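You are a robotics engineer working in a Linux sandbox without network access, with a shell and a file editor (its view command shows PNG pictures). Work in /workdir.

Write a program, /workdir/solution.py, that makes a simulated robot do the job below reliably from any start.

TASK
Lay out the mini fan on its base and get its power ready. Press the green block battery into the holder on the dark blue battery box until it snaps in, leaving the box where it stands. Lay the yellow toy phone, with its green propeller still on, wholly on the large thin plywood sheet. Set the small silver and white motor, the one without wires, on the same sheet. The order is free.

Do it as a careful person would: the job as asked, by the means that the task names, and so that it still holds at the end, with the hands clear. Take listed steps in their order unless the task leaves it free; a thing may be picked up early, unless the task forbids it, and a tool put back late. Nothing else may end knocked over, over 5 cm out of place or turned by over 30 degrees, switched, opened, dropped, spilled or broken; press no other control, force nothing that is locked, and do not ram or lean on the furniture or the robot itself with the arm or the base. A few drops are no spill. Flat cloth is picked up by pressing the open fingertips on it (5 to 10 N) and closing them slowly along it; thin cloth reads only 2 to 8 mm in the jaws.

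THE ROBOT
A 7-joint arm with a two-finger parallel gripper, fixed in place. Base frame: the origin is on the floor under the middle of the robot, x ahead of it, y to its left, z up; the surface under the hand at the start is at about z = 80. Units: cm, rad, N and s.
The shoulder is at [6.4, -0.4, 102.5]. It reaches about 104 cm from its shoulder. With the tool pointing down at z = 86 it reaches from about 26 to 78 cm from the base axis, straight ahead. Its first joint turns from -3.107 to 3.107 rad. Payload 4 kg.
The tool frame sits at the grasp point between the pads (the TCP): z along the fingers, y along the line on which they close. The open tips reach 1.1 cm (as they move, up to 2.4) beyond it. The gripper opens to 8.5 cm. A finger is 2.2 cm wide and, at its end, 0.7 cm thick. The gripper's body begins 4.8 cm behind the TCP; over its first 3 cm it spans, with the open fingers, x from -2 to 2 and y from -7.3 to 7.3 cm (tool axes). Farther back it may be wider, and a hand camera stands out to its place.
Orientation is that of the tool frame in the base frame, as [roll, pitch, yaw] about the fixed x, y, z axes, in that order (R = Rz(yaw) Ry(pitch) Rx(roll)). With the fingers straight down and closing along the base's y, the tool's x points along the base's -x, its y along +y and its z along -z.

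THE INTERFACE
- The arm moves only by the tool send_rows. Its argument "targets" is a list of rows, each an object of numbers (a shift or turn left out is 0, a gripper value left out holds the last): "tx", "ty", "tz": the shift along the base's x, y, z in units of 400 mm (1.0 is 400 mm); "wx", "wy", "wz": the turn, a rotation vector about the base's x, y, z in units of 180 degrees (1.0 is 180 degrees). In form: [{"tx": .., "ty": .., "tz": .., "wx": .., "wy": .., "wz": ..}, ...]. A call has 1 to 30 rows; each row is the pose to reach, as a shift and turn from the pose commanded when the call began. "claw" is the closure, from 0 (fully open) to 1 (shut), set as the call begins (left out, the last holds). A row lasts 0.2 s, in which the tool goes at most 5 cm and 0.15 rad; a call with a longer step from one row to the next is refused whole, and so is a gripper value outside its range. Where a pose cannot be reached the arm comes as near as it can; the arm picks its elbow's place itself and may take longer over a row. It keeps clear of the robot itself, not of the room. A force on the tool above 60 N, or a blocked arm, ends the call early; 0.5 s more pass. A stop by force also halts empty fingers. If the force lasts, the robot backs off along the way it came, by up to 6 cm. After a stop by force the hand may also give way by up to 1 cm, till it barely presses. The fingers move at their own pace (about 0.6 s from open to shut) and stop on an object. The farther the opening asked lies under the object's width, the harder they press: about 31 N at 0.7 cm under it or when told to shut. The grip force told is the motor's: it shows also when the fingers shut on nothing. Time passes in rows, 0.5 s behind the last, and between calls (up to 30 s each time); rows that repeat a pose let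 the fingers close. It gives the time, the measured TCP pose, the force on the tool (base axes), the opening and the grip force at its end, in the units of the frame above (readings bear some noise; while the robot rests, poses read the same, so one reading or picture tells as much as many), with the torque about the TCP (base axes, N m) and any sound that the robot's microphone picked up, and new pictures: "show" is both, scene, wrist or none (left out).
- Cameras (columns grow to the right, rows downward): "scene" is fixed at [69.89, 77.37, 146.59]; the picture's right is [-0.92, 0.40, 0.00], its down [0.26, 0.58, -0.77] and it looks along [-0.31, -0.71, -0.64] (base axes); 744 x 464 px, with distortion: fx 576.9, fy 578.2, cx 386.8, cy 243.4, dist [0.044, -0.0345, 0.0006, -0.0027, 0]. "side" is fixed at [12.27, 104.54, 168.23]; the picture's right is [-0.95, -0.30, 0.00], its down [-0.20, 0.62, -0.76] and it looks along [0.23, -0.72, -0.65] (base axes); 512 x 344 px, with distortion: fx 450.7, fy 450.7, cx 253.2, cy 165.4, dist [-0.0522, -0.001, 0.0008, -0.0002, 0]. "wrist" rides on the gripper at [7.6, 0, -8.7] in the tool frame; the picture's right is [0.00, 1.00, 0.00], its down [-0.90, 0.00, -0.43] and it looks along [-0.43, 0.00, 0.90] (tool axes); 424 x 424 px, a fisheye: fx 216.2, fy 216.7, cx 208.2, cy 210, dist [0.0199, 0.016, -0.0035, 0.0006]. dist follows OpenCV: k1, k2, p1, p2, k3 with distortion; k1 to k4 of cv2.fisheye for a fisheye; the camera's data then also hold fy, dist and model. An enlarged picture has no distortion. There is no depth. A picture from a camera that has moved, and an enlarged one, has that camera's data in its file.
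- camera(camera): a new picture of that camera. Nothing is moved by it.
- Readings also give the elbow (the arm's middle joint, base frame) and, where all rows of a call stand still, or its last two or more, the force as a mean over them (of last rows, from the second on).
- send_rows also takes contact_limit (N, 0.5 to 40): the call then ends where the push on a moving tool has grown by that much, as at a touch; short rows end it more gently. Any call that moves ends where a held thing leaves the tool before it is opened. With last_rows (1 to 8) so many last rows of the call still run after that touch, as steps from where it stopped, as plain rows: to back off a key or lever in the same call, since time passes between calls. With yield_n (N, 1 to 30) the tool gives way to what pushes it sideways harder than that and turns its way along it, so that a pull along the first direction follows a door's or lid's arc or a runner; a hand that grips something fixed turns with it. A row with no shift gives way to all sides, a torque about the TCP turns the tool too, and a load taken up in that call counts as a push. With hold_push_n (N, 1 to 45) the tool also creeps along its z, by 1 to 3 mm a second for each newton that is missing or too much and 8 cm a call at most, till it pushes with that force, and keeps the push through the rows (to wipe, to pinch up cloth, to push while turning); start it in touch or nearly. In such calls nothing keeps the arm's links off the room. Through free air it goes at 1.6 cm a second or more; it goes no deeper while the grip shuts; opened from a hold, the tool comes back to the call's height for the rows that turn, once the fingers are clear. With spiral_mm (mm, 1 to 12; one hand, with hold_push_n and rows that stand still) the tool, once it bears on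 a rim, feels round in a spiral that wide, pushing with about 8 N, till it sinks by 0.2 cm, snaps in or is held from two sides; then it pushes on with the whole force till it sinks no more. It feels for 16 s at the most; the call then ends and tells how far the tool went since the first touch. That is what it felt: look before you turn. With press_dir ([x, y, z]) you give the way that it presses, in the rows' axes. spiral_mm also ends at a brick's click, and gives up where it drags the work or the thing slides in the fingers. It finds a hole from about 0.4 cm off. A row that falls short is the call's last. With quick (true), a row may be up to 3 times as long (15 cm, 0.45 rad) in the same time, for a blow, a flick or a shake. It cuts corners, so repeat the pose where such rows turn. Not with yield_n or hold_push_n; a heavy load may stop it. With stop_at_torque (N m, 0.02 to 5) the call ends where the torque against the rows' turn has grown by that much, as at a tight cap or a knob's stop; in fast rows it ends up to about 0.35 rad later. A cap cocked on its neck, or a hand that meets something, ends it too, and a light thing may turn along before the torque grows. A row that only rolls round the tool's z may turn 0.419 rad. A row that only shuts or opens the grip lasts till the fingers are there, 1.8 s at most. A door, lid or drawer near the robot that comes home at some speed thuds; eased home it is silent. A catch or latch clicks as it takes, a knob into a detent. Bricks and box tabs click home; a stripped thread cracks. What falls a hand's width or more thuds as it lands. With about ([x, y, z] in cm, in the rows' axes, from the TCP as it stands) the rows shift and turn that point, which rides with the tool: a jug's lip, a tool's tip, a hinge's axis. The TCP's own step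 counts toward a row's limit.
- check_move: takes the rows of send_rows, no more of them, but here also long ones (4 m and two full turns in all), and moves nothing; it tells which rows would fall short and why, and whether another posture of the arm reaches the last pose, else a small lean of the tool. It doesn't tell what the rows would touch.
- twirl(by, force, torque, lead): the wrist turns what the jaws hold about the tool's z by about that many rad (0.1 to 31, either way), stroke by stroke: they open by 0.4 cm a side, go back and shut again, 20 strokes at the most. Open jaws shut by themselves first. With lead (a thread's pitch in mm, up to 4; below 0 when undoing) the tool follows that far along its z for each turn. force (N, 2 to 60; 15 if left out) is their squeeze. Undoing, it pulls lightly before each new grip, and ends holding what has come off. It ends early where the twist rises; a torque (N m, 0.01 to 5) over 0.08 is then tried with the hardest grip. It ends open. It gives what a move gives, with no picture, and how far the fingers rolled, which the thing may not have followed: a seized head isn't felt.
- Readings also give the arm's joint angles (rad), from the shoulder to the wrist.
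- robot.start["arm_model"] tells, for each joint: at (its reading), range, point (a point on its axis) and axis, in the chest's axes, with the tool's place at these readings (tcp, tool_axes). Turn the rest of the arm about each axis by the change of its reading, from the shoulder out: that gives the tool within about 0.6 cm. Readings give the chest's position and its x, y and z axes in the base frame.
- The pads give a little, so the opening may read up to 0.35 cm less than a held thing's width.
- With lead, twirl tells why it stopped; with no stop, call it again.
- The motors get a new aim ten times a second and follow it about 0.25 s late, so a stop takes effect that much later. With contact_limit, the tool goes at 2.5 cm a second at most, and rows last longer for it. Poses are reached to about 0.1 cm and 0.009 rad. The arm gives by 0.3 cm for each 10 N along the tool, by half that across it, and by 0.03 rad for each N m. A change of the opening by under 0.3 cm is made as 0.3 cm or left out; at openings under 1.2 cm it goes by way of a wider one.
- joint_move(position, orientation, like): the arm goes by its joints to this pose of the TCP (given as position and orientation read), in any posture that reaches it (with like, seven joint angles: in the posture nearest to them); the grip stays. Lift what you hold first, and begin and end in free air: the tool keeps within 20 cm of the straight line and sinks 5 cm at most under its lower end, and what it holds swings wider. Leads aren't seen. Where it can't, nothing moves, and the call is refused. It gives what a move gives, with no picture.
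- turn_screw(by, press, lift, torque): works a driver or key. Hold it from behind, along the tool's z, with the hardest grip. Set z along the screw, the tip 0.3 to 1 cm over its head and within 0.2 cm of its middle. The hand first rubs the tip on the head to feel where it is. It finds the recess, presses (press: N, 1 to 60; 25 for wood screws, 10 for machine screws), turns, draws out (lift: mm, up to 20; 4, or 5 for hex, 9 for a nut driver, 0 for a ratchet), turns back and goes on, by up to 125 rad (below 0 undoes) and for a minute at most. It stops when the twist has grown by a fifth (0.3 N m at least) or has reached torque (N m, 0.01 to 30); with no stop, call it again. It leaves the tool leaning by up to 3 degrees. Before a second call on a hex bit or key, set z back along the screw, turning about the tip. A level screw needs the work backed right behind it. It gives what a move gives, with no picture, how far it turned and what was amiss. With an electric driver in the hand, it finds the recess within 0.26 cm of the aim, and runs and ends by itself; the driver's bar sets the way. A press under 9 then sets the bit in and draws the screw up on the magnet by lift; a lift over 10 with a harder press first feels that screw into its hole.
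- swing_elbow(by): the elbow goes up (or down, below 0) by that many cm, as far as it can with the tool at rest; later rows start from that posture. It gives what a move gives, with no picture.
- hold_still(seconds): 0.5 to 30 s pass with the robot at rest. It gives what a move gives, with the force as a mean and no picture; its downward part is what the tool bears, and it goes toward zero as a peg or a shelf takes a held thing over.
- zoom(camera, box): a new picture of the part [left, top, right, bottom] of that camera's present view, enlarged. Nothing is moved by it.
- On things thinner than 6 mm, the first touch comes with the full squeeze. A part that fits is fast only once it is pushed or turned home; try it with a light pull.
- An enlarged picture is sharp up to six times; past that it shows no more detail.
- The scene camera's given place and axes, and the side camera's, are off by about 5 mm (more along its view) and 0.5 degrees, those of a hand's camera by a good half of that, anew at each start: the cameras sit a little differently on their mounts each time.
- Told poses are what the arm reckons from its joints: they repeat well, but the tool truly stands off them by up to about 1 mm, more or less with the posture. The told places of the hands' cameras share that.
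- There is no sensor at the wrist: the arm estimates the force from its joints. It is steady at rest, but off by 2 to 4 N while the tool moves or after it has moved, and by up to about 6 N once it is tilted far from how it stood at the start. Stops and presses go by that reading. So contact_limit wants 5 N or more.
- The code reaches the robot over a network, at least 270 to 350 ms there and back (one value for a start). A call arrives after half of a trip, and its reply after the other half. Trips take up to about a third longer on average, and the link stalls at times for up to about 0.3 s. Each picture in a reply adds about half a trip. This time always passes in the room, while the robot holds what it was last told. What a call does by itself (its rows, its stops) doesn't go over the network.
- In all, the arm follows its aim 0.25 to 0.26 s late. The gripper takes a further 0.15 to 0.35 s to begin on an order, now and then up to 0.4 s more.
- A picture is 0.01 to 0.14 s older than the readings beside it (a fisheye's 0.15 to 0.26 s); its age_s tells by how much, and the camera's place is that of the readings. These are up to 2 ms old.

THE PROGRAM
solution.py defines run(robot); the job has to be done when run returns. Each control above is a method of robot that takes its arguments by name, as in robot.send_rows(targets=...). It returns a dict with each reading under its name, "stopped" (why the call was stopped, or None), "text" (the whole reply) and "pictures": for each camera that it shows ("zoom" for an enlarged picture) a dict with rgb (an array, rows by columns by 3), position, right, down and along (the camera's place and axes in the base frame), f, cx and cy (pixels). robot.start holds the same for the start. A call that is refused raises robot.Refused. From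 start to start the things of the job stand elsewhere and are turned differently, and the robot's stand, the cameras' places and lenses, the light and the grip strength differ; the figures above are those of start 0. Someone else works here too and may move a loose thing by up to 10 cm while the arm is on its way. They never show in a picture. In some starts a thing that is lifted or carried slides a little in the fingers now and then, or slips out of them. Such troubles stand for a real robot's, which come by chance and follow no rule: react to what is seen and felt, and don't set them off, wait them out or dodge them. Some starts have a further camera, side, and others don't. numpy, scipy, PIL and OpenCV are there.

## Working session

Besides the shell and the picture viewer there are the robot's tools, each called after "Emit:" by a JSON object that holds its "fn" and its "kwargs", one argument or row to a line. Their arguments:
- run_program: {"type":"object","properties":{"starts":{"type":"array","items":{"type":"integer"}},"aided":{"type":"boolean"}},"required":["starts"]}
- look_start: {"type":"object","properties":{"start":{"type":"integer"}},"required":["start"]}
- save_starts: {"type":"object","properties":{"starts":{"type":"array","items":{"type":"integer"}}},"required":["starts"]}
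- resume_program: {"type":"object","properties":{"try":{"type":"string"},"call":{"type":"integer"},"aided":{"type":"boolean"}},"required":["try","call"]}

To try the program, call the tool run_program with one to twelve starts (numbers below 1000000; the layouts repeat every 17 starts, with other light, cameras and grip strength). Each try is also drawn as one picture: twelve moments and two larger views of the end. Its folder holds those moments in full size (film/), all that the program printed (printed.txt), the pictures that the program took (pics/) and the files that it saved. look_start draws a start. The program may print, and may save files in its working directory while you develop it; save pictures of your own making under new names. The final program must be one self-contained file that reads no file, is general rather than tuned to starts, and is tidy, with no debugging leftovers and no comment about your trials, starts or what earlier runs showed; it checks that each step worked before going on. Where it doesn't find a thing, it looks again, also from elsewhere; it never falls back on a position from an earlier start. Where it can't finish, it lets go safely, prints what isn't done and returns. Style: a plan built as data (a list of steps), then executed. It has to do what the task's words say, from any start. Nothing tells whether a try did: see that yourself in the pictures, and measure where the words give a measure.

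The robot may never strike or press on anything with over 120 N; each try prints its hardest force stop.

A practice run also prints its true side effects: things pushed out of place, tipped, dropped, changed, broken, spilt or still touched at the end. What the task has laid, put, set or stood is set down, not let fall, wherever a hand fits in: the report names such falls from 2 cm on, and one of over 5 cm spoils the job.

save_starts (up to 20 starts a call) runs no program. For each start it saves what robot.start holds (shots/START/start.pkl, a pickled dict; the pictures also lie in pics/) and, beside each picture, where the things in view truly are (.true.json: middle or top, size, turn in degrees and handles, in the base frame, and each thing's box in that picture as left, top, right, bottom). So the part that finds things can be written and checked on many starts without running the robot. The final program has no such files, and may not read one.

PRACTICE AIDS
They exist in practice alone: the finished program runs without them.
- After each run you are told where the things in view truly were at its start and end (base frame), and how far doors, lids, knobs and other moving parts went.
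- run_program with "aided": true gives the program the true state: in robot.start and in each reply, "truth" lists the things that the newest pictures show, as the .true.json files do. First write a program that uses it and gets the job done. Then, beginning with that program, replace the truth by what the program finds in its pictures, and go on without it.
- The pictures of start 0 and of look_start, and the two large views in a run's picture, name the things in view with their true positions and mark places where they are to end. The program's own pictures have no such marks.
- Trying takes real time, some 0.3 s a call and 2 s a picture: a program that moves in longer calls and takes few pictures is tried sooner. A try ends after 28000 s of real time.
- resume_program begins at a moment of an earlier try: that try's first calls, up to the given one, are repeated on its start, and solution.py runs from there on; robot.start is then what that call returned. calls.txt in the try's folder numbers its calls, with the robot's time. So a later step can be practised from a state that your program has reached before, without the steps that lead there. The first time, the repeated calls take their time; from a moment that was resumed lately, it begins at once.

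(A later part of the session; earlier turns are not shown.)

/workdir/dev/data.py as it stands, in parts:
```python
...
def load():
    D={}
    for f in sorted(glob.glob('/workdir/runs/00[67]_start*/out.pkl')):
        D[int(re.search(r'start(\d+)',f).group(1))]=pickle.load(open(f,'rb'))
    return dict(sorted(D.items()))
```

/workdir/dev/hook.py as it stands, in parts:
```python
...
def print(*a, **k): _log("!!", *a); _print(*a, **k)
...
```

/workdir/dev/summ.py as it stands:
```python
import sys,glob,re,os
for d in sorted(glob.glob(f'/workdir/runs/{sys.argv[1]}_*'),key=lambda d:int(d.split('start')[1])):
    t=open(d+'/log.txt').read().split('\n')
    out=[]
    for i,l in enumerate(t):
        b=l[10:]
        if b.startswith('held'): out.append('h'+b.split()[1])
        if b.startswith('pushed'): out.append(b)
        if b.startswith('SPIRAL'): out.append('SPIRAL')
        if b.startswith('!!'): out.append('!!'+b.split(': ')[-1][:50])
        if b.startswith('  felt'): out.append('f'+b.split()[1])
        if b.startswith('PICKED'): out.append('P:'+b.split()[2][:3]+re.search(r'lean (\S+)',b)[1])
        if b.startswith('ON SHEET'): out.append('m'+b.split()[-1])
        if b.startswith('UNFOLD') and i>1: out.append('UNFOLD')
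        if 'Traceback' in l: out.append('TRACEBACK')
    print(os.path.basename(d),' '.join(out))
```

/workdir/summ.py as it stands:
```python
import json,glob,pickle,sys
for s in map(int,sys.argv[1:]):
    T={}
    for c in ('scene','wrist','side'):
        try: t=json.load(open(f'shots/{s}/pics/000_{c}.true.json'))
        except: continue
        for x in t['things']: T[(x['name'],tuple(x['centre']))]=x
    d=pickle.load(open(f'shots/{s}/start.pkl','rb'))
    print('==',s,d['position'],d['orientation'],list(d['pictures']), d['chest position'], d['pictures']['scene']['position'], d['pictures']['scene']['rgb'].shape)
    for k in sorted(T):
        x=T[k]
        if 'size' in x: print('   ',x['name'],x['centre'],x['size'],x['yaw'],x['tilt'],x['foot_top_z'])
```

Emit:
{"fn": "run_program", "kwargs": {
  "starts": [2101,2109,2108,2103,2104,2107]
}}

```text
start 2101: the program ran to its end; ended at 296 s after 132 calls; force stops 0; side effects: none; picture: runs/025_start2101/film.png
truly, at the start (base frame, cm): battery box middle [84.7, -8.0, 81.3], turned -176.0 degrees; toy phone bottle middle [61.8, 24.7, 81.0], turned 87.0 degrees; plywood sheet middle [45.5, 50.5, 80.3], turned 27.0 degrees; spare motor middle [47.0, 15.8, 80.8], turned -90.0 degrees; rechargeable block battery middle [49.0, 3.0, 82.4], turned -90.0 degrees; ringed propeller middle [61.9, 16.6, 81.6], turned -90.0 degrees; stalked bottle cap middle [62.1, 18.6, 81.0], turned 89.0 degrees; wired motor middle [62.5, 2.7, 80.8], turned 90.0 degrees; white motor lead middle [61.4, -0.3, 80.9]; notched wooden stick middle [69.8, 24.9, 80.9], turned -90.0 degrees; blue motor lead middle [63.3, -0.6, 80.9]
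truly, at the end (base frame, cm): battery box middle [79.9, -8.4, 81.3], turned 161.0 degrees; toy phone bottle middle [61.8, 24.7, 81.0], turned 87.0 degrees; plywood sheet middle [45.5, 50.5, 80.3], turned 27.0 degrees; spare motor middle [47.0, 15.8, 80.8], turned -90.0 degrees; stalked bottle cap middle [62.1, 18.6, 81.0], turned 89.0 degrees; ringed propeller middle [61.9, 16.6, 81.6], turned -90.0 degrees; notched wooden stick middle [69.8, 24.9, 80.9], turned -90.0 degrees; wired motor middle [62.5, 2.7, 80.8], turned 90.0 degrees; bottle top middle [92.2, 24.3, 113.5], turned -90.0 degrees; bottle top middle [92.2, 20.3, 113.5], turned -90.0 degrees; white motor lead middle [61.4, -0.3, 80.9]; ringed propeller middle [92.7, 22.3, 105.4], turned -90.0 degrees; blue motor lead middle [63.3, -0.6, 80.9]; push-on toy wheel middle [92.2, 13.6, 105.5], turned -90.0 degrees; push-on toy wheel middle [92.2, 9.6, 105.5], turned -90.0 degrees; bottle top middle [96.2, 24.3, 113.5], turned -90.0 degrees
truly, parts that move: battery box switch slides from 0 (shut) to 8 (open) mm: -0 at the start, -0.1 to -0 on the way, -0 at the end; bottom right parts cabinet drawer slides from 0 (shut) to 125 (open) mm: 0 at the start, 0 to 0 on the way, 0 at the end; red push-in terminal turns from 0 (shut) to 90 (open) degrees: 0 at the start, 0 to 0 on the way, 0 at the end; black push-in terminal turns from 0 (shut) to 90 (open) degrees: 0 at the start, 0 to 0 on the way, 0 at the end; white spare motor shaft turns from 0 (shut) to 360 (open) degrees: -0 at the start, -0 to -0 on the way, -0 at the end
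Setback in 'press the battery into the holder until it snaps in': the block battery slipped out of the fingers
Setback in 'press the battery into the holder until it snaps in': the battery has slid in the fingers and needs a new grip

start 2109: the program ran to its end; ended at 251 s after 112 calls; force stops 0; side effects: none; picture: runs/025_start2109/film.png
truly, at the start (base frame, cm): battery box middle [69.6, 1.3, 81.3], turned 147.0 degrees; toy phone bottle middle [51.8, 29.7, 81.0], turned 87.0 degrees; plywood sheet middle [31.1, 52.1, 80.3], turned -140.0 degrees; spare motor middle [37.0, 20.8, 80.8], turned -90.0 degrees; stalked bottle cap middle [52.1, 23.6, 81.0], turned 89.0 degrees; ringed propeller middle [51.9, 21.7, 81.6], turned -90.0 degrees; rechargeable block battery middle [39.0, 8.0, 82.4], turned -90.0 degrees; notched wooden stick middle [59.8, 29.9, 80.9], turned -90.0 degrees
truly, at the end (base frame, cm): battery box middle [69.7, 1.3, 81.3], turned 148.0 degrees; toy phone bottle middle [51.8, 29.7, 81.0], turned 87.0 degrees; plywood sheet middle [31.1, 52.1, 80.3], turned -140.0 degrees; spare motor middle [37.0, 20.8, 80.8], turned -90.0 degrees; ringed propeller middle [51.9, 21.7, 81.6], turned -90.0 degrees; bottle top middle [82.1, 29.4, 113.5], turned -90.0 degrees; stalked bottle cap middle [52.1, 23.6, 81.0], turned 89.0 degrees; ringed propeller middle [82.6, 27.4, 105.4], turned -90.0 degrees; push-on toy wheel middle [82.1, 18.7, 105.5], turned -90.0 degrees; push-on toy wheel middle [82.1, 14.7, 105.5], turned -90.0 degrees; notched wooden stick middle [59.8, 29.9, 80.9], turned -90.0 degrees; bottle top middle [86.1, 29.4, 113.5], turned -90.0 degrees; steel axle middle [85.6, 16.9, 113.0], turned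 -92.0 degrees; middle second parts cabinet drawer middle [86.5, 27.4, 114.7], slid to 0.0 (shut 0.0, open 12.5); small push-on pulley middle [81.8, 8.2, 105.5], turned -90.0 degrees; bottom second parts cabinet drawer middle [86.5, 27.4, 107.0], slid to 0.0 (shut 0.0, open 12.5)
truly, parts that move: battery box switch slides from 0 (shut) to 8 (open) mm: -0 at the start, -0 to -0 on the way, 0 at the end; middle right parts cabinet drawer slides from 0 (shut) to 125 (open) mm: 0 at the start, 0 to 0 on the way, 0 at the end; middle second parts cabinet drawer slides from 0 (shut) to 125 (open) mm: 0 at the start, 0 to 0 on the way, 0 at the end; bottom second parts cabinet drawer slides from 0 (shut) to 125 (open) mm: 0 at the start, 0 to 0 on the way, 0 at the end; middle third parts cabinet drawer slides from 0 (shut) to 125 (open) mm: 0 at the start, 0 to 0 on the way, 0 at the end; bottom third parts cabinet drawer slides from 0 (shut) to 125 (open) mm: 0 at the start, 0 to 0 on the way, 0 at the end; top second parts cabinet drawer slides from 0 (shut) to 125 (open) mm: 0 at the start, 0 to 0 on the way, 0 at the end; red push-in terminal turns from 0 (shut) to 90 (open) degrees: -0 at the start, -0 to -0 on the way, 0 at the end
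Setback in 'press the battery into the holder until it snaps in': the block battery slipped out of the fingers

start 2108: the program ran to its end; ended at 151 s after 83 calls; force stops 0; side effects: none; picture: runs/025_start2108/film.png
truly, at the start (base frame, cm): battery box middle [65.3, 6.8, 81.3], turned -160.0 degrees; toy phone bottle middle [56.8, 29.7, 81.0], turned 87.0 degrees; plywood sheet middle [42.2, 36.3, 80.3], turned -111.0 degrees; spare motor middle [42.0, 20.8, 80.8], turned -90.0 degrees; rechargeable block battery middle [44.0, 8.0, 82.4], turned -90.0 degrees; wood offcut middle [53.0, -14.0, 80.5], turned -75.0 degrees; sawn pine block middle [60.0, -8.5, 81.0], turned 5.0 degrees; blue motor lead middle [58.3, 4.4, 80.9]; wood offcut middle [51.5, -23.0, 80.5], turned -35.0 degrees; wired motor middle [57.5, 7.7, 80.8], turned 90.0 degrees; battery box switch middle [64.9, 8.0, 83.0], slid to -0.0 (shut 0.0, open 0.8); wood offcut middle [62.5, -22.0, 80.4], turned 5.0 degrees; red push-in terminal middle [63.4, 9.4, 80.9], turned to 0.0 degrees (shut 0.0, open 90.0); black push-in terminal middle [65.1, 10.0, 80.9], turned to -0.0 degrees (shut 0.0, open 90.0); sanding block middle [56.0, -33.0, 81.5], turned -10.0 degrees; rechargeable block battery middle [72.3, -9.5, 80.8], turned -78.0 degrees
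truly, at the end (base frame, cm): battery box middle [65.3, 6.8, 81.3], turned -160.0 degrees; toy phone bottle middle [56.8, 29.7, 81.0], turned 87.0 degrees; plywood sheet middle [42.2, 36.3, 80.3], turned -111.0 degrees; spare motor middle [42.0, 20.8, 80.8], turned -90.0 degrees; ringed propeller middle [56.9, 21.7, 81.6], turned -90.0 degrees; stalked bottle cap middle [57.1, 23.6, 81.0], turned 89.0 degrees; notched wooden stick middle [64.8, 29.9, 80.9], turned -90.0 degrees; bottle top middle [87.1, 25.4, 113.5], turned -90.0 degrees; bottle top middle [87.1, 29.4, 113.5], turned -90.0 degrees; battery box switch middle [64.8, 8.0, 83.0], slid to 0.0 (shut 0.0, open 0.8); wired motor middle [57.5, 7.7, 80.8], turned 90.0 degrees; ringed propeller middle [87.6, 27.4, 105.4], turned -90.0 degrees; push-on toy wheel middle [87.1, 18.7, 105.5], turned -90.0 degrees; red push-in terminal middle [63.4, 9.4, 80.9], turned to 0.0 degrees (shut 0.0, open 90.0); rechargeable block battery middle [65.7, 5.7, 83.8], turned -159.0 degrees; black push-in terminal middle [65.1, 10.0, 80.9], turned to 0.0 degrees (shut 0.0, open 90.0)
truly, parts that move: battery box switch slides from 0 (shut) to 8 (open) mm: -0 at the start, -0 to -0 on the way, 0 at the end; red push-in terminal turns from 0 (shut) to 90 (open) degrees: 0 at the start, 0 to 0 on the way, 0 at the end; black push-in terminal turns from 0 (shut) to 90 (open) degrees: -0 at the start, -0 to -0 on the way, 0 at the end; wired motor shaft turns from 0 (shut) to 360 (open) degrees: 0 at the start, 0 to 0 on the way, 0 at the end; white spare motor shaft turns from 0 (shut) to 360 (open) degrees: -0 at the start, -0 to -0 on the way, -0 at the end; pinwheel pin turns from 0 (shut) to 360 (open) degrees: 0 at the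 start, 0 to 0 on the way, 0 at the end
Setback in 'press the battery into the holder until it snaps in': the block battery slipped out of the fingers

start 2103: the program ran to its end; ended at 185 s after 88 calls; force stops 0; side effects: none; picture: runs/025_start2103/film.png
truly, at the start (base frame, cm): battery box middle [65.5, -0.2, 81.3], turned -163.0 degrees; toy phone bottle middle [56.8, 29.7, 81.0], turned 87.0 degrees; plywood sheet middle [41.3, 35.5, 80.3], turned -38.0 degrees; spare motor middle [42.0, 20.8, 80.8], turned -90.0 degrees
truly, at the end (base frame, cm): battery box middle [65.4, -0.3, 81.3], turned -163.0 degrees; toy phone bottle middle [56.8, 29.7, 81.0], turned 87.0 degrees; plywood sheet middle [41.3, 35.5, 80.3], turned -38.0 degrees; spare motor middle [42.0, 20.8, 80.8], turned -90.0 degrees; ringed propeller middle [56.9, 21.6, 81.6], turned -90.0 degrees; stalked bottle cap middle [57.1, 23.6, 81.0], turned 89.0 degrees; notched wooden stick middle [64.8, 29.9, 80.9], turned -90.0 degrees; bottle top middle [87.2, 25.3, 113.5], turned -90.0 degrees; bottle top middle [87.2, 29.3, 113.5], turned -90.0 degrees; wired motor middle [57.5, 7.7, 80.8], turned 90.0 degrees; ringed propeller middle [87.7, 27.3, 105.4], turned -90.0 degrees; push-on toy wheel middle [87.2, 18.6, 105.5], turned -90.0 degrees; push-on toy wheel middle [87.2, 14.6, 105.5], turned -90.0 degrees; blue motor lead middle [58.3, 4.4, 80.9]; small push-on pulley middle [86.9, 8.1, 105.5], turned -90.0 degrees; bottle top middle [91.2, 29.3, 113.5], turned -90.0 degrees
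truly, parts that move: battery box switch slides from 0 (shut) to 8 (open) mm: -0 at the start, -0 to -0 on the way, 0 at the end; red push-in terminal turns from 0 (shut) to 90 (open) degrees: 0 at the start, 0 to 0 on the way, 0 at the end; black push-in terminal turns from 0 (shut) to 90 (open) degrees: -0 at the start, -0 to -0 on the way, 0 at the end; middle second parts cabinet drawer slides from 0 (shut) to 125 (open) mm: 0 at the start, 0 to 0 on the way, 0 at the end; white spare motor shaft turns from 0 (shut) to 360 (open) degrees: -0 at the start, -0 to -0 on the way, -0 at the end
Setback in 'press the battery into the holder until it snaps in': the block battery slipped out of the fingers

start 2104: the program ran to its end; ended at 167 s after 83 calls; force stops 0; side effects: none; picture: runs/025_start2104/film.png
truly, at the start (base frame, cm): battery box middle [70.0, 7.7, 81.3], turned 178.0 degrees; toy phone bottle middle [56.8, 29.7, 81.0], turned 87.0 degrees; plywood sheet middle [34.5, 56.6, 80.3], turned -68.0 degrees; spare motor middle [42.0, 20.8, 80.8], turned -90.0 degrees; rechargeable block battery middle [44.0, 8.0, 82.4], turned -90.0 degrees; wired motor middle [57.5, 7.7, 80.8], turned 90.0 degrees; ringed propeller middle [56.9, 21.7, 81.6], turned -90.0 degrees; stalked bottle cap middle [57.1, 23.6, 81.0], turned 89.0 degrees; sawn pine block middle [60.0, -8.5, 81.0], turned 5.0 degrees; wood offcut middle [53.0, -14.0, 80.5], turned -75.0 degrees; red push-in terminal middle [69.2, 10.9, 80.9], turned to 0.0 degrees (shut 0.0, open 90.0); black push-in terminal middle [71.0, 10.8, 80.9], turned to -0.0 degrees (shut 0.0, open 90.0); push-on toy wheel middle [87.1, 14.7, 105.5], turned -90.0 degrees; aa battery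 middle [88.7, 5.8, 113.6], turned 0.0 degrees; aa battery middle [88.7, 3.3, 113.6], turned 0.0 degrees; notched wooden stick middle [64.8, 29.9, 80.9], turned -90.0 degrees
truly, at the end (base frame, cm): battery box middle [70.0, 7.7, 81.3], turned 180.0 degrees; toy phone bottle middle [56.8, 29.7, 81.0], turned 87.0 degrees; plywood sheet middle [34.5, 56.6, 80.3], turned -68.0 degrees; spare motor middle [42.0, 20.8, 80.8], turned -90.0 degrees; ringed propeller middle [56.9, 21.7, 81.6], turned -90.0 degrees; stalked bottle cap middle [57.1, 23.6, 81.0], turned 89.0 degrees; notched wooden stick middle [64.8, 29.9, 80.9], turned -90.0 degrees; bottle top middle [87.1, 25.4, 113.5], turned -90.0 degrees; bottle top middle [87.1, 29.4, 113.5], turned -90.0 degrees; wired motor middle [57.5, 7.7, 80.8], turned 90.0 degrees; ringed propeller middle [87.6, 27.4, 105.4], turned -90.0 degrees; push-on toy wheel middle [87.1, 18.7, 105.5], turned -90.0 degrees; push-on toy wheel middle [87.1, 14.7, 105.5], turned -90.0 degrees; rechargeable block battery middle [70.0, 6.5, 83.8], turned 179.0 degrees; red push-in terminal middle [69.1, 10.8, 80.9], turned to 0.0 degrees (shut 0.0, open 90.0); black push-in terminal middle [70.9, 10.8, 80.9], turned to 0.0 degrees (shut 0.0, open 90.0)
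truly, parts that move: red push-in terminal turns from 0 (shut) to 90 (open) degrees: 0 at the start, 0 to 0 on the way, 0 at the end; black push-in terminal turns from 0 (shut) to 90 (open) degrees: -0 at the start, -0 to -0 on the way, 0 at the end; battery box switch slides from 0 (shut) to 8 (open) mm: -0 at the start, -0 to -0 on the way, 0 at the end
Setback in 'press the battery into the holder until it snaps in': the block battery slipped out of the fingers

start 2107: the program ran to its end; ended at 472 s after 244 calls; force stops 0; side effects: none; picture: runs/025_start2107/film.png
truly, at the start (base frame, cm): battery box middle [62.9, 1.3, 81.3], turned 55.0 degrees; toy phone bottle middle [51.8, 24.7, 81.0], turned 87.0 degrees; plywood sheet middle [22.9, 41.5, 80.3], turned -90.0 degrees; spare motor middle [37.0, 15.8, 80.8], turned -90.0 degrees; stalked bottle cap middle [52.1, 18.6, 81.0], turned 89.0 degrees; ringed propeller middle [51.9, 16.6, 81.6], turned -90.0 degrees; notched wooden stick middle [59.8, 24.9, 80.9], turned -90.0 degrees; rechargeable block battery middle [39.0, 3.0, 82.4], turned -90.0 degrees; bottle top middle [82.2, 24.3, 113.5], turned -90.0 degrees; wired motor middle [52.5, 2.7, 80.8], turned 90.0 degrees; bottle top middle [82.2, 20.3, 113.5], turned -90.0 degrees; ringed propeller middle [82.7, 22.3, 105.4], turned -90.0 degrees; push-on toy wheel middle [82.2, 13.6, 105.5], turned -90.0 degrees; blue motor lead middle [53.3, -0.6, 80.9]; push-on toy wheel middle [82.2, 9.6, 105.5], turned -90.0 degrees; battery box switch middle [64.0, 0.6, 83.0], slid to -0.0 (shut 0.0, open 0.8)
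truly, at the end (base frame, cm): battery box middle [60.4, 3.1, 81.3], turned 59.0 degrees; toy phone bottle middle [51.8, 24.7, 81.0], turned 87.0 degrees; plywood sheet middle [22.9, 41.5, 80.3], turned -90.0 degrees; spare motor middle [37.0, 15.8, 80.8], turned -90.0 degrees; bottle top middle [82.2, 24.3, 113.5], turned -90.0 degrees; bottle top middle [82.2, 20.3, 113.5], turned -90.0 degrees; ringed propeller middle [82.7, 22.3, 105.4], turned -90.0 degrees; stalked bottle cap middle [52.1, 18.6, 81.0], turned 89.0 degrees; ringed propeller middle [51.9, 16.6, 81.6], turned -90.0 degrees; notched wooden stick middle [59.8, 24.9, 80.9], turned -90.0 degrees; push-on toy wheel middle [82.2, 13.6, 105.5], turned -90.0 degrees; push-on toy wheel middle [82.2, 9.6, 105.5], turned -90.0 degrees; bottle top middle [86.2, 20.3, 113.5], turned -90.0 degrees; middle second parts cabinet drawer middle [86.5, 22.3, 114.7], slid to 0.0 (shut 0.0, open 12.5); bottom second parts cabinet drawer middle [86.5, 22.3, 107.0], slid to 0.0 (shut 0.0, open 12.5); lolly stick middle [86.7, 30.0, 113.0], turned 0.0 degrees
truly, parts that move: battery box switch slides from 0 (shut) to 8 (open) mm: -0 at the start, -0.1 to -0 on the way, -0 at the end; black push-in terminal turns from 0 (shut) to 90 (open) degrees: 0 at the start, 0 to 0 on the way, 0 at the end; middle right parts cabinet drawer slides from 0 (shut) to 125 (open) mm: 0 at the start, 0 to 0 on the way, 0 at the end; middle second parts cabinet drawer slides from 0 (shut) to 125 (open) mm: 0 at the start, 0 to 0 on the way, 0 at the end; bottom second parts cabinet drawer slides from 0 (shut) to 125 (open) mm: 0 at the start, 0 to 0 on the way, 0 at the end; red push-in terminal turns from 0 (shut) to 90 (open) degrees: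 -0 at the start, -0 to -0 on the way, 0 at the end; white spare motor shaft turns from 0 (shut) to 360 (open) degrees: -0 at the start, -0 to -0 on the way, -0 at the end; wired motor shaft turns from 0 (shut) to 360 (open) degrees: 0 at the start, 0 to 0 on the way, 0 at the end
Setback in 'press the battery into the holder until it snaps in': the block battery slipped out of the fingers
Setback in 'press the battery into the holder until it snaps in': the battery has slid in the fingers and needs a new grip
Setback in 'press the battery into the holder until it snaps in': stopped in row 2: the held thing left the tool; the commanded pose is now the measured one
Setback in 'press the battery into the holder until it snaps in': stopped in row 5: the held thing left the tool; the commanded pose is now the measured one
Setback in 'press the battery into the holder until it snaps in': stopped in row 4: the held thing left the tool; the commanded pose is now the measured one
Setback in 'press the battery into the holder until it snaps in': stopped in row 14: the held thing left the tool; the commanded pose is now the measured one
Setback in 'press the battery into the holder until it snaps in': stopped in row 7: the held thing left the tool; the commanded pose is now the measured one
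```

```bash
cd /workdir && python dev/summ.py 025 | sed 's/the held thing left the tool; the commanded pose i/LEFT/g; s/the block battery slipped out of the fingers/DROP/' | cut -c1-700; for s in 2101 2107; do echo == $s; grep "fit battery box\|PICKED\|!!\|held 0" runs/025_start$s/log.txt | sed 's/Setback in .press the battery into the holder until it snaps in.//; s/block battery//; s/ dz.*//; s/ F .*//' | cut -c1-78 | awk '!/fit battery box/ || substr($0,32)!=last {print} /fit battery box/{last=substr($0,32)}' | head -24; done; python - <<'E'
import pickle,glob,numpy as np
for f in sorted(glob.glob('runs/025*/log.pkl')):
    J=np.array(pickle.load(open(f,'rb'))['joints']); print(f[5:18],'j3',J[:,2].min().round(1),J[:,2].max().round(1),'j6 min',J[:,5].min().round(1),end=' | ')
E
```

```text
025_start2101 f-0.05 P:bat-0.52 h0.99 !!at -2.3 !!DROP f-0.01 P:bat-0.8 f0.98 f-0.06 P:bat0.65 h0.99 h0.99 !!the battery has slid in the fingers and needs a ne f3.08 f3.08 f4.71 f-0.0 P:bat0.52 h0.99 h0.97 f2.22 f2.22 SPIRAL f0.95 pushed True 86.83 f1.4
025_start2103 f-0.02 P:bat-0.0 h0.98 !!at 8.5 !!DROP f-0.04 P:bat0.5 f0.85 UNFOLD f0.01 P:bat-0.0 h0.99 h0.99 f1.57 f0.73 pushed True 86.11 f1.02
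025_start2104 f0.02 P:bat-0.01 h0.99 !!at 8.5 !!DROP f-0.05 P:bat0.6 f0.89 f0.01 P:bat-0.0 h0.99 h0.99 f1.9 f1.46 pushed True 86.94 f1.16
025_start2107 f-0.01 P:bat-0.0 h0.99 !!at 0.6 !!DROP f-0.03 P:bat0.6 f0.84 f0.01 P:bat0.0 h0.98 h0.98 !!the battery has slid in the fingers and needs a ne f2.7 f2.7 f-0.01 P:bat-0.0 h0.98 !!LEFT f-0.01 P:bat0.6 f0.84 UNFOLD f-0.02 P:bat0.0 h0.98 !!LEFT f0.05 P:bat-0.0 h0.98 !!LEFT f0.05 P:bat0.6 !!LEFT UNFOLD f0.0 P:bat0.6 f0.99 UNFOLD f0.0 P:bat-0.0 h0.98 !!LEFT f-0.02 P:bat0.0 h0.97 h0.98 f1.25 pushed True 86.65 f1.25
025_start2108 f-0.03 P:bat-0.0 h0.98 !!at 8.3 !!DROP f-0.04 P:bat-0.79 f0.85 f-0.02 P:bat0.0 h0.99 h0.99 f1.72 f0.73 pushed True 86.37 f1.17
025_start2109 f-0.05 P:bat-0.0 h0.99 !!at -3.0 !!DROP f2.64 f0.01 P:bat0.5 f0.83 f0.01 P:bat0.5 f0.89 UNFOLD f-0.0 P:bat0.0 h0.97 h0.99 f1.85 f1.44 f0.82 pushed True 86.22 f0.98
== 2101
[ 21  53] fit battery box 0.65 [84.9, -8.0, 82.6] -3.07 
[ 31  72] PICKED  [49.09, 3.65, 84.9] head 1.57 lean -0.52 w 1.71
[ 32  72] held 0.99 [0.05, -0.03, 0.03] 
[ 35  81] !! DROP: at -2.3
[ 36  82] !! : the  slipped out of the fingers
[ 41  96] fit battery box 0.71 [84.8, -8.0, 82.6] -3.07 
[ 55 125] PICKED  [74.25, -8.06, 82.67] head -2.84 lean -0.8 w 2.61
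[ 65 147] fit battery box 0.67 [84.9, -8.0, 82.6] -3.07 
[ 76 170] PICKED  [42.46, 0.01, 84.89] head 3.13 lean 0.65 w 1.68
[ 77 170] held 0.99 [-0.05, -0.02, 0.04] 
[ 81 178] fit battery box 0.57 [85.0, -9.0, 82.6] -3.12 
[ 83 180] fit battery box 0.6 [85.1, -9.0, 82.6] -3.12 
[ 85 183] held 0.99 [1.3, 0.0, 1.73] 
[ 85 183] !! : the battery has slid in the fingers and needs a new grip
[ 99 210] fit battery box 0.21 [84.8, -6.5, 82.6] -0.35 
[103 221] fit battery box 0.62 [79.9, -7.7, 82.6] 2.79 
[113 238] PICKED  [41.58, 0.14, 84.96] head 3.11 lean 0.52 w 1.71
[114 238] held 0.99 [0.01, 0.05, -0.01] 
[118 246] fit battery box 0.57 [80.0, -7.7, 82.6] 2.79 
[120 248] held 0.97 [0.15, -0.02, 0.26] 
== 2107
[ 21  50] fit battery box 0.64 [62.8, 1.4, 82.6] 0.96 
[ 31  71] PICKED  [38.87, 3.0, 84.78] head 3.14 lean -0.0 w 2.6
[ 32  71] held 0.99 [-0.01, -0.02, 0.0] 
[ 35  77] !! DROP: at 0.6
[ 36  79] !! : the  slipped out of the fingers
[ 51 105] PICKED  [52.99, 8.4, 82.93] head -0.57 lean 0.6 w 2.6
[ 60 126] fit battery box 0.65 [62.8, 1.3, 82.6] 0.96 
[ 70 144] PICKED  [44.46, -2.51, 84.85] head -1.58 lean 0.0 w 2.6
[ 71 144] held 0.98 [-0.01, 0.03, 0.0] 
[ 74 149] fit battery box 0.49 [62.8, 1.4, 82.6] 0.96 
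[ 76 152] held 0.98 [0.01, -0.03, 1.58] 
[ 76 152] !! : the battery has slid in the fingers and needs a new grip
[ 87 170] fit battery box 0.67 [60.3, 3.1, 82.6] 1.04 
[ 97 187] PICKED  [44.55, -2.51, 84.84] head -1.58 lean -0.0 w 2.6
[ 98 187] held 0.98 [-0.0, -0.02, 0.0] 
[ 99 189] !! : stopped in row 2: the held thing left the tool; the commanded p
[114 216] PICKED  [45.13, -7.15, 82.93] head 1.71 lean 0.6 w 2.6
[127 252] fit battery box 0.66 [60.3, 3.2, 82.6] 1.04 
[137 270] PICKED  [44.56, -2.45, 84.82] head 1.58 lean 0.0 w 2.6
[138 270] held 0.98 [-0.0, 0.05, 0.0] 
[140 273] !! : stopped in row 5: the held thing left the tool; the commanded p
[154 296] PICKED  [45.73, 1.91, 84.85] head 1.83 lean -0.0 w 2.6
[155 296] held 0.98 [0.0, 0.01, 0.0] 
[157 300] !! : stopped in row 4: the held thing left the tool; the commanded p
025_start2101 j3 -1.5 0.2 j6 min -0.1 | 025_start2103 j3 -1.3 0.2 j6 min 0.4 | 025_start2104 j3 -0.8 0.2 j6 min 0.5 | 025_start2107 j3 -1.5 0.2 j6 min 0.3 | 025_start2108 j3 -0.7 0.2 j6 min 0.4 | 025_start2109 j3 -1.0 1.3 j6 min 0.4 | 
```

```bash
cd /workdir; wc -l src/*.py; cat build.sh; cat src/a_head.py src/b*.py
```

```text
  110 src/a_head.py
  108 src/b_view.py
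  122 src/c_find.py
  127 src/d_battery.py
   57 src/e_calib.py
  231 src/f_arm.py
  158 src/g_bench.py
  210 src/h_hand.py
  282 src/i_job.py
 1405 total
#!/bin/sh
# build.sh [dev [verbose [test [seed]]]]
cd /workdir
cat src/*.py > solution.py
if [ "$1" = dev ]; then printf '\nVERBOSE = %s\nSAVE = True\nTEST = "%s"\nSEED = %s\n' "${2:-False}" "$3" "${4:-0}" >> solution.py; cat dev/hook.py >> solution.py; fi
python -m py_compile solution.py && wc -l solution.py
"""Snap the block battery into its box and lay the toy phone and the spare motor on the sheet.

Lengths are in cm, angles in rad, forces in N. Everything is found with the hand's camera.
"""

import itertools
import math
from contextlib import suppress
from dataclasses import dataclass, replace
from functools import cached_property, partial
from typing import Callable

import cv2
import numpy as np
from scipy.optimize import least_squares
from scipy.spatial.transform import Rotation

UP = np.array([0.0, 0.0, 1.0])
FINGERS_DOWN = np.diag([-1.0, 1.0, -1.0])
FULL_OPENING = 8.5
TIP = 2.4  # how far the nearly shut fingertips reach beyond the TCP
FINGER_HALF_WIDTH = 1.1


class Setback(Exception):
    """Something did not go as planned; the step has to begin again with a fresh look."""


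# --------------------------------------------------------------------------- geometry

def wrap(angle):
    return (angle + math.pi) % math.tau - math.pi


def about_z(angle):
    cos, sin = math.cos(angle), math.sin(angle)
    return np.array([[cos, -sin, 0.0], [sin, cos, 0.0], [0.0, 0.0, 1.0]])


def about_y(angle):
    cos, sin = math.cos(angle), math.sin(angle)
    return np.array([[cos, 0.0, sin], [0.0, 1.0, 0.0], [-sin, 0.0, cos]])


def unit(vectors):
    return vectors / np.linalg.norm(vectors, axis=-1, keepdims=True)


def ramp(value, low, high):
    return np.clip((value - low) / (high - low), 0.0, 1.0)


def grid(half, cell):
    """A level square of points round the origin; x runs along the columns, y along the rows."""
    steps = np.arange(-math.ceil(half / cell), math.ceil(half / cell) + 1) * cell
    x, y = np.meshgrid(steps, steps)
    return np.stack([x, y, np.zeros_like(x)], axis=-1)


@dataclass(frozen=True, eq=False)
class Frame:
    """A place and an orientation; the columns of axes are the frame's own x, y and z."""
    origin: np.ndarray
    axes: np.ndarray

    @classmethod
    def level(cls, origin, yaw=0.0):
        return cls(np.array(origin, float), about_z(yaw))

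    @classmethod
    def tool(cls, origin, heading, lean=0.0):
        """Fingers down, the camera behind them, their tips leaning by lean toward heading."""
        return cls(np.array(origin, float), about_z(heading) @ about_y(-lean) @ FINGERS_DOWN)

    @property
    def yaw(self):
        """The turn about the vertical, read from the y axis; for the tool it is the heading."""
        return math.atan2(-self.axes[0, 1], self.axes[1, 1])

    @property
    def lean(self):
        fingers = about_z(-self.yaw) @ self.axes[:, 2]
        return math.atan2(fingers[0], -fingers[2])

    def __matmul__(self, other):
        return Frame(self.outward(other.origin), self.axes @ other.axes)

    def inverse(self):
        return Frame(-self.origin @ self.axes, self.axes.T)

    def outward(self, points):
        return self.origin + np.asarray(points) @ self.axes.T

    def inward(self, points):
        return (np.asarray(points) - self.origin) @ self.axes

    def moved(self, shift):
        return replace(self, origin=self.origin + shift)

    def toward(self, other, share):
        turn = Rotation.from_matrix(other.axes @ self.axes.T).as_rotvec()
        return Frame(self.origin + share * (other.origin - self.origin),
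                     Rotation.from_rotvec(share * turn).as_matrix() @ self.axes)

    def distance(self, other):
        return float(np.linalg.norm(self.origin - other.origin))

    def angle(self, other):
        return float(Rotation.from_matrix(self.axes @ other.axes.T).magnitude())


# --------------------------------------------------------------------------- pictures

MAT_TONE = np.array([0.6, 1.0, 0.52], np.float32)  # the green mat under white light


@dataclass(frozen=True, eq=False)
class View:
    """A picture of the hand's camera, with the camera's place and the gripper's state."""
    picture: dict
    tool: Frame
    opening: float
    mount: np.ndarray  # the camera's shift and turn from its told place, in its own axes

    @cached_property
    def camera(self):
        told = np.array([self.picture[axis] for axis in ("right", "down", "along")], float).T
        return Frame(np.array(self.picture["position"], float), told) @ Frame(
            self.mount[:3], Rotation.from_rotvec(self.mount[3:]).as_matrix())

    @cached_property
    def lens(self):
        picture = self.picture
        return (np.array([picture["f"], picture.get("fy", picture["f"])]),
                np.array([picture["cx"], picture["cy"]]))

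    def project(self, points):
        focal, middle = self.lens
        local = self.camera.inward(points)
        side, depth = local[..., :2], local[..., 2:]
        if self.picture.get("model") != "fisheye":
            return middle + focal * side / np.maximum(depth, 1e-3)
        radius = np.linalg.norm(side, axis=-1, keepdims=True) + 1e-9
        angle = np.arctan2(radius, depth)
        bent = angle * np.polyval([*self.picture["dist"][::-1], 1.0], angle ** 2)
        return middle + focal * side / radius * bent

    def rays(self, pixels):
        """The lines of sight of pixels of an enlarged picture."""
        focal, middle = self.lens
        side = (pixels - middle) / focal
        return np.concatenate([side, np.ones_like(side[..., :1])], -1) @ self.camera.axes.T

    def on_level(self, pixels, height):
        eye, rays = self.camera.origin, self.rays(pixels)
        return eye + rays * (height - eye[2]) / rays[..., 2:]

    def sample(self, image, points):
        pixels = self.project(points).astype(np.float32)
        return cv2.remap(image, pixels[..., 0], pixels[..., 1], cv2.INTER_LINEAR)

    def shows(self, points):
        """Which points lie in the picture and not behind the gripper."""
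        pixels, size = self.project(points), np.array(self.picture["rgb"].shape[1::-1])
        shown = np.all((pixels > 1) & (pixels < size - 2), axis=-1)
        if self.picture.get("model") == "fisheye":
            shown &= np.linalg.norm(pixels - self.lens[1], axis=-1) < 1.06 * self.lens[0][0]
        eye = self.tool.inward(self.camera.origin)
        sight = self.tool.inward(points) - eye
        tip = TIP + 0.25 - 1.3 * (self.opening / FULL_OPENING) ** 3
        shown &= np.arctan2(-sight[..., 0], sight[..., 2]) < 1.0  # farther over, the palm is in the way
        for face in (FINGER_HALF_WIDTH + 0.2, -FINGER_HALF_WIDTH - 0.2):
            share = (face - eye[0]) / np.minimum(sight[..., 0], -1e-6)
            aside = np.abs(eye[1] + share * sight[..., 1]) - self.opening / 2
            back = tip - (eye[2] + share * sight[..., 2])
            inner, outer = -0.25 - 0.5 * ramp(back, 3.0, 6.0), 1.3 + 6.0 * ramp(back, 1.0, 6.0)
            shown &= (share > 1) | (back < 0) | (aside < inner) | (aside > outer)
        return shown

    @cached_property
    def tone(self):
        """The colours, balanced and scaled so that the mat has MAT_TONE."""
        smooth = cv2.GaussianBlur(self.picture["rgb"].astype(np.float32), (0, 0), 0.7)
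        red, green, blue = np.moveaxis(smooth, -1, 0)
        excess = (green - np.maximum(red, blue)) * (red > 0.8 * blue)
        felt = excess > np.maximum(0.13 * green, max(0.4 * np.percentile(excess, 99), 6.0))
        felt_colour = np.median(smooth[felt], axis=0) if felt.mean() > 0.01 else 125 * MAT_TONE
        return smooth * (MAT_TONE / felt_colour).astype(np.float32)

    @cached_property
    def tints(self):
        """For each named colour, how well each pixel matches it, from 0 to 1."""
        red, green, blue = np.moveaxis(self.tone, -1, 0)
        high, low = self.tone.max(-1), self.tone.min(-1)
        scale = green + 0.08
        warmth = (red - blue) / (red + 0.08)
        glare, washed_out, _ = np.moveaxis(ramp(self.picture["rgb"].astype(np.float32), 195, 230), -1, 0)
        green_excess, blue_excess = (green - red) / scale, (blue - red) / scale
        teal = (ramp(blue_excess + 0.6 * green_excess, 0.25, 0.31) * ramp(green_excess, 0.2, 0.3)
                * ramp((green - blue) / scale, -0.12, -0.02) * ramp(green, 0.12, 0.2))
        mat = ramp((green - np.maximum(red, blue)) / scale, 0.1, 0.24) * (1 - teal) * (1 - glare)
        grey = ramp((high - low) / (high + 0.08), 0.31, 0.2) * (1 - mat)
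        tan = ramp(warmth, 0.16, 0.26) * ramp(red, 0.7, 1.0)
        return {
            "mat": mat,
            "teal": teal,
            "teal or glint": np.maximum(teal, (1 - mat) * ramp(green, 0.85, 1.0) * ramp(green_excess, 0.0, 0.04)),
            "amber": ramp(warmth, 0.56, 0.66) * ramp(red / scale, 0.9, 1.05) * ramp(red, 0.4, 0.7),
            "yellow": (ramp((green - blue) / scale + 0.04 * washed_out, 0.38, 0.46)
                       * np.maximum(ramp(red / scale, 0.85, 0.95) * ramp(red, 0.7, 1.1), glare)
                       * ramp(green / (red + 0.08), 0.35, 0.48)),
            "pink": ramp(blue / scale, 0.78, 0.92) * ramp(red / scale, 1.03, 1.15),
            "wood": np.maximum(tan, glare) * (1 - mat),
            "metal": grey * ramp(high, 0.22, 0.36),
            "steel": grey * ramp(high, 0.22, 0.36) * ramp(low, 1.5, 1.1),
            "white": grey * ramp(low, 0.8, 1.15),
            "navy": ramp(green, 0.95, 0.7) * ramp(blue / (high + 0.01), 0.62, 0.78) * (1 - teal),
        }
```

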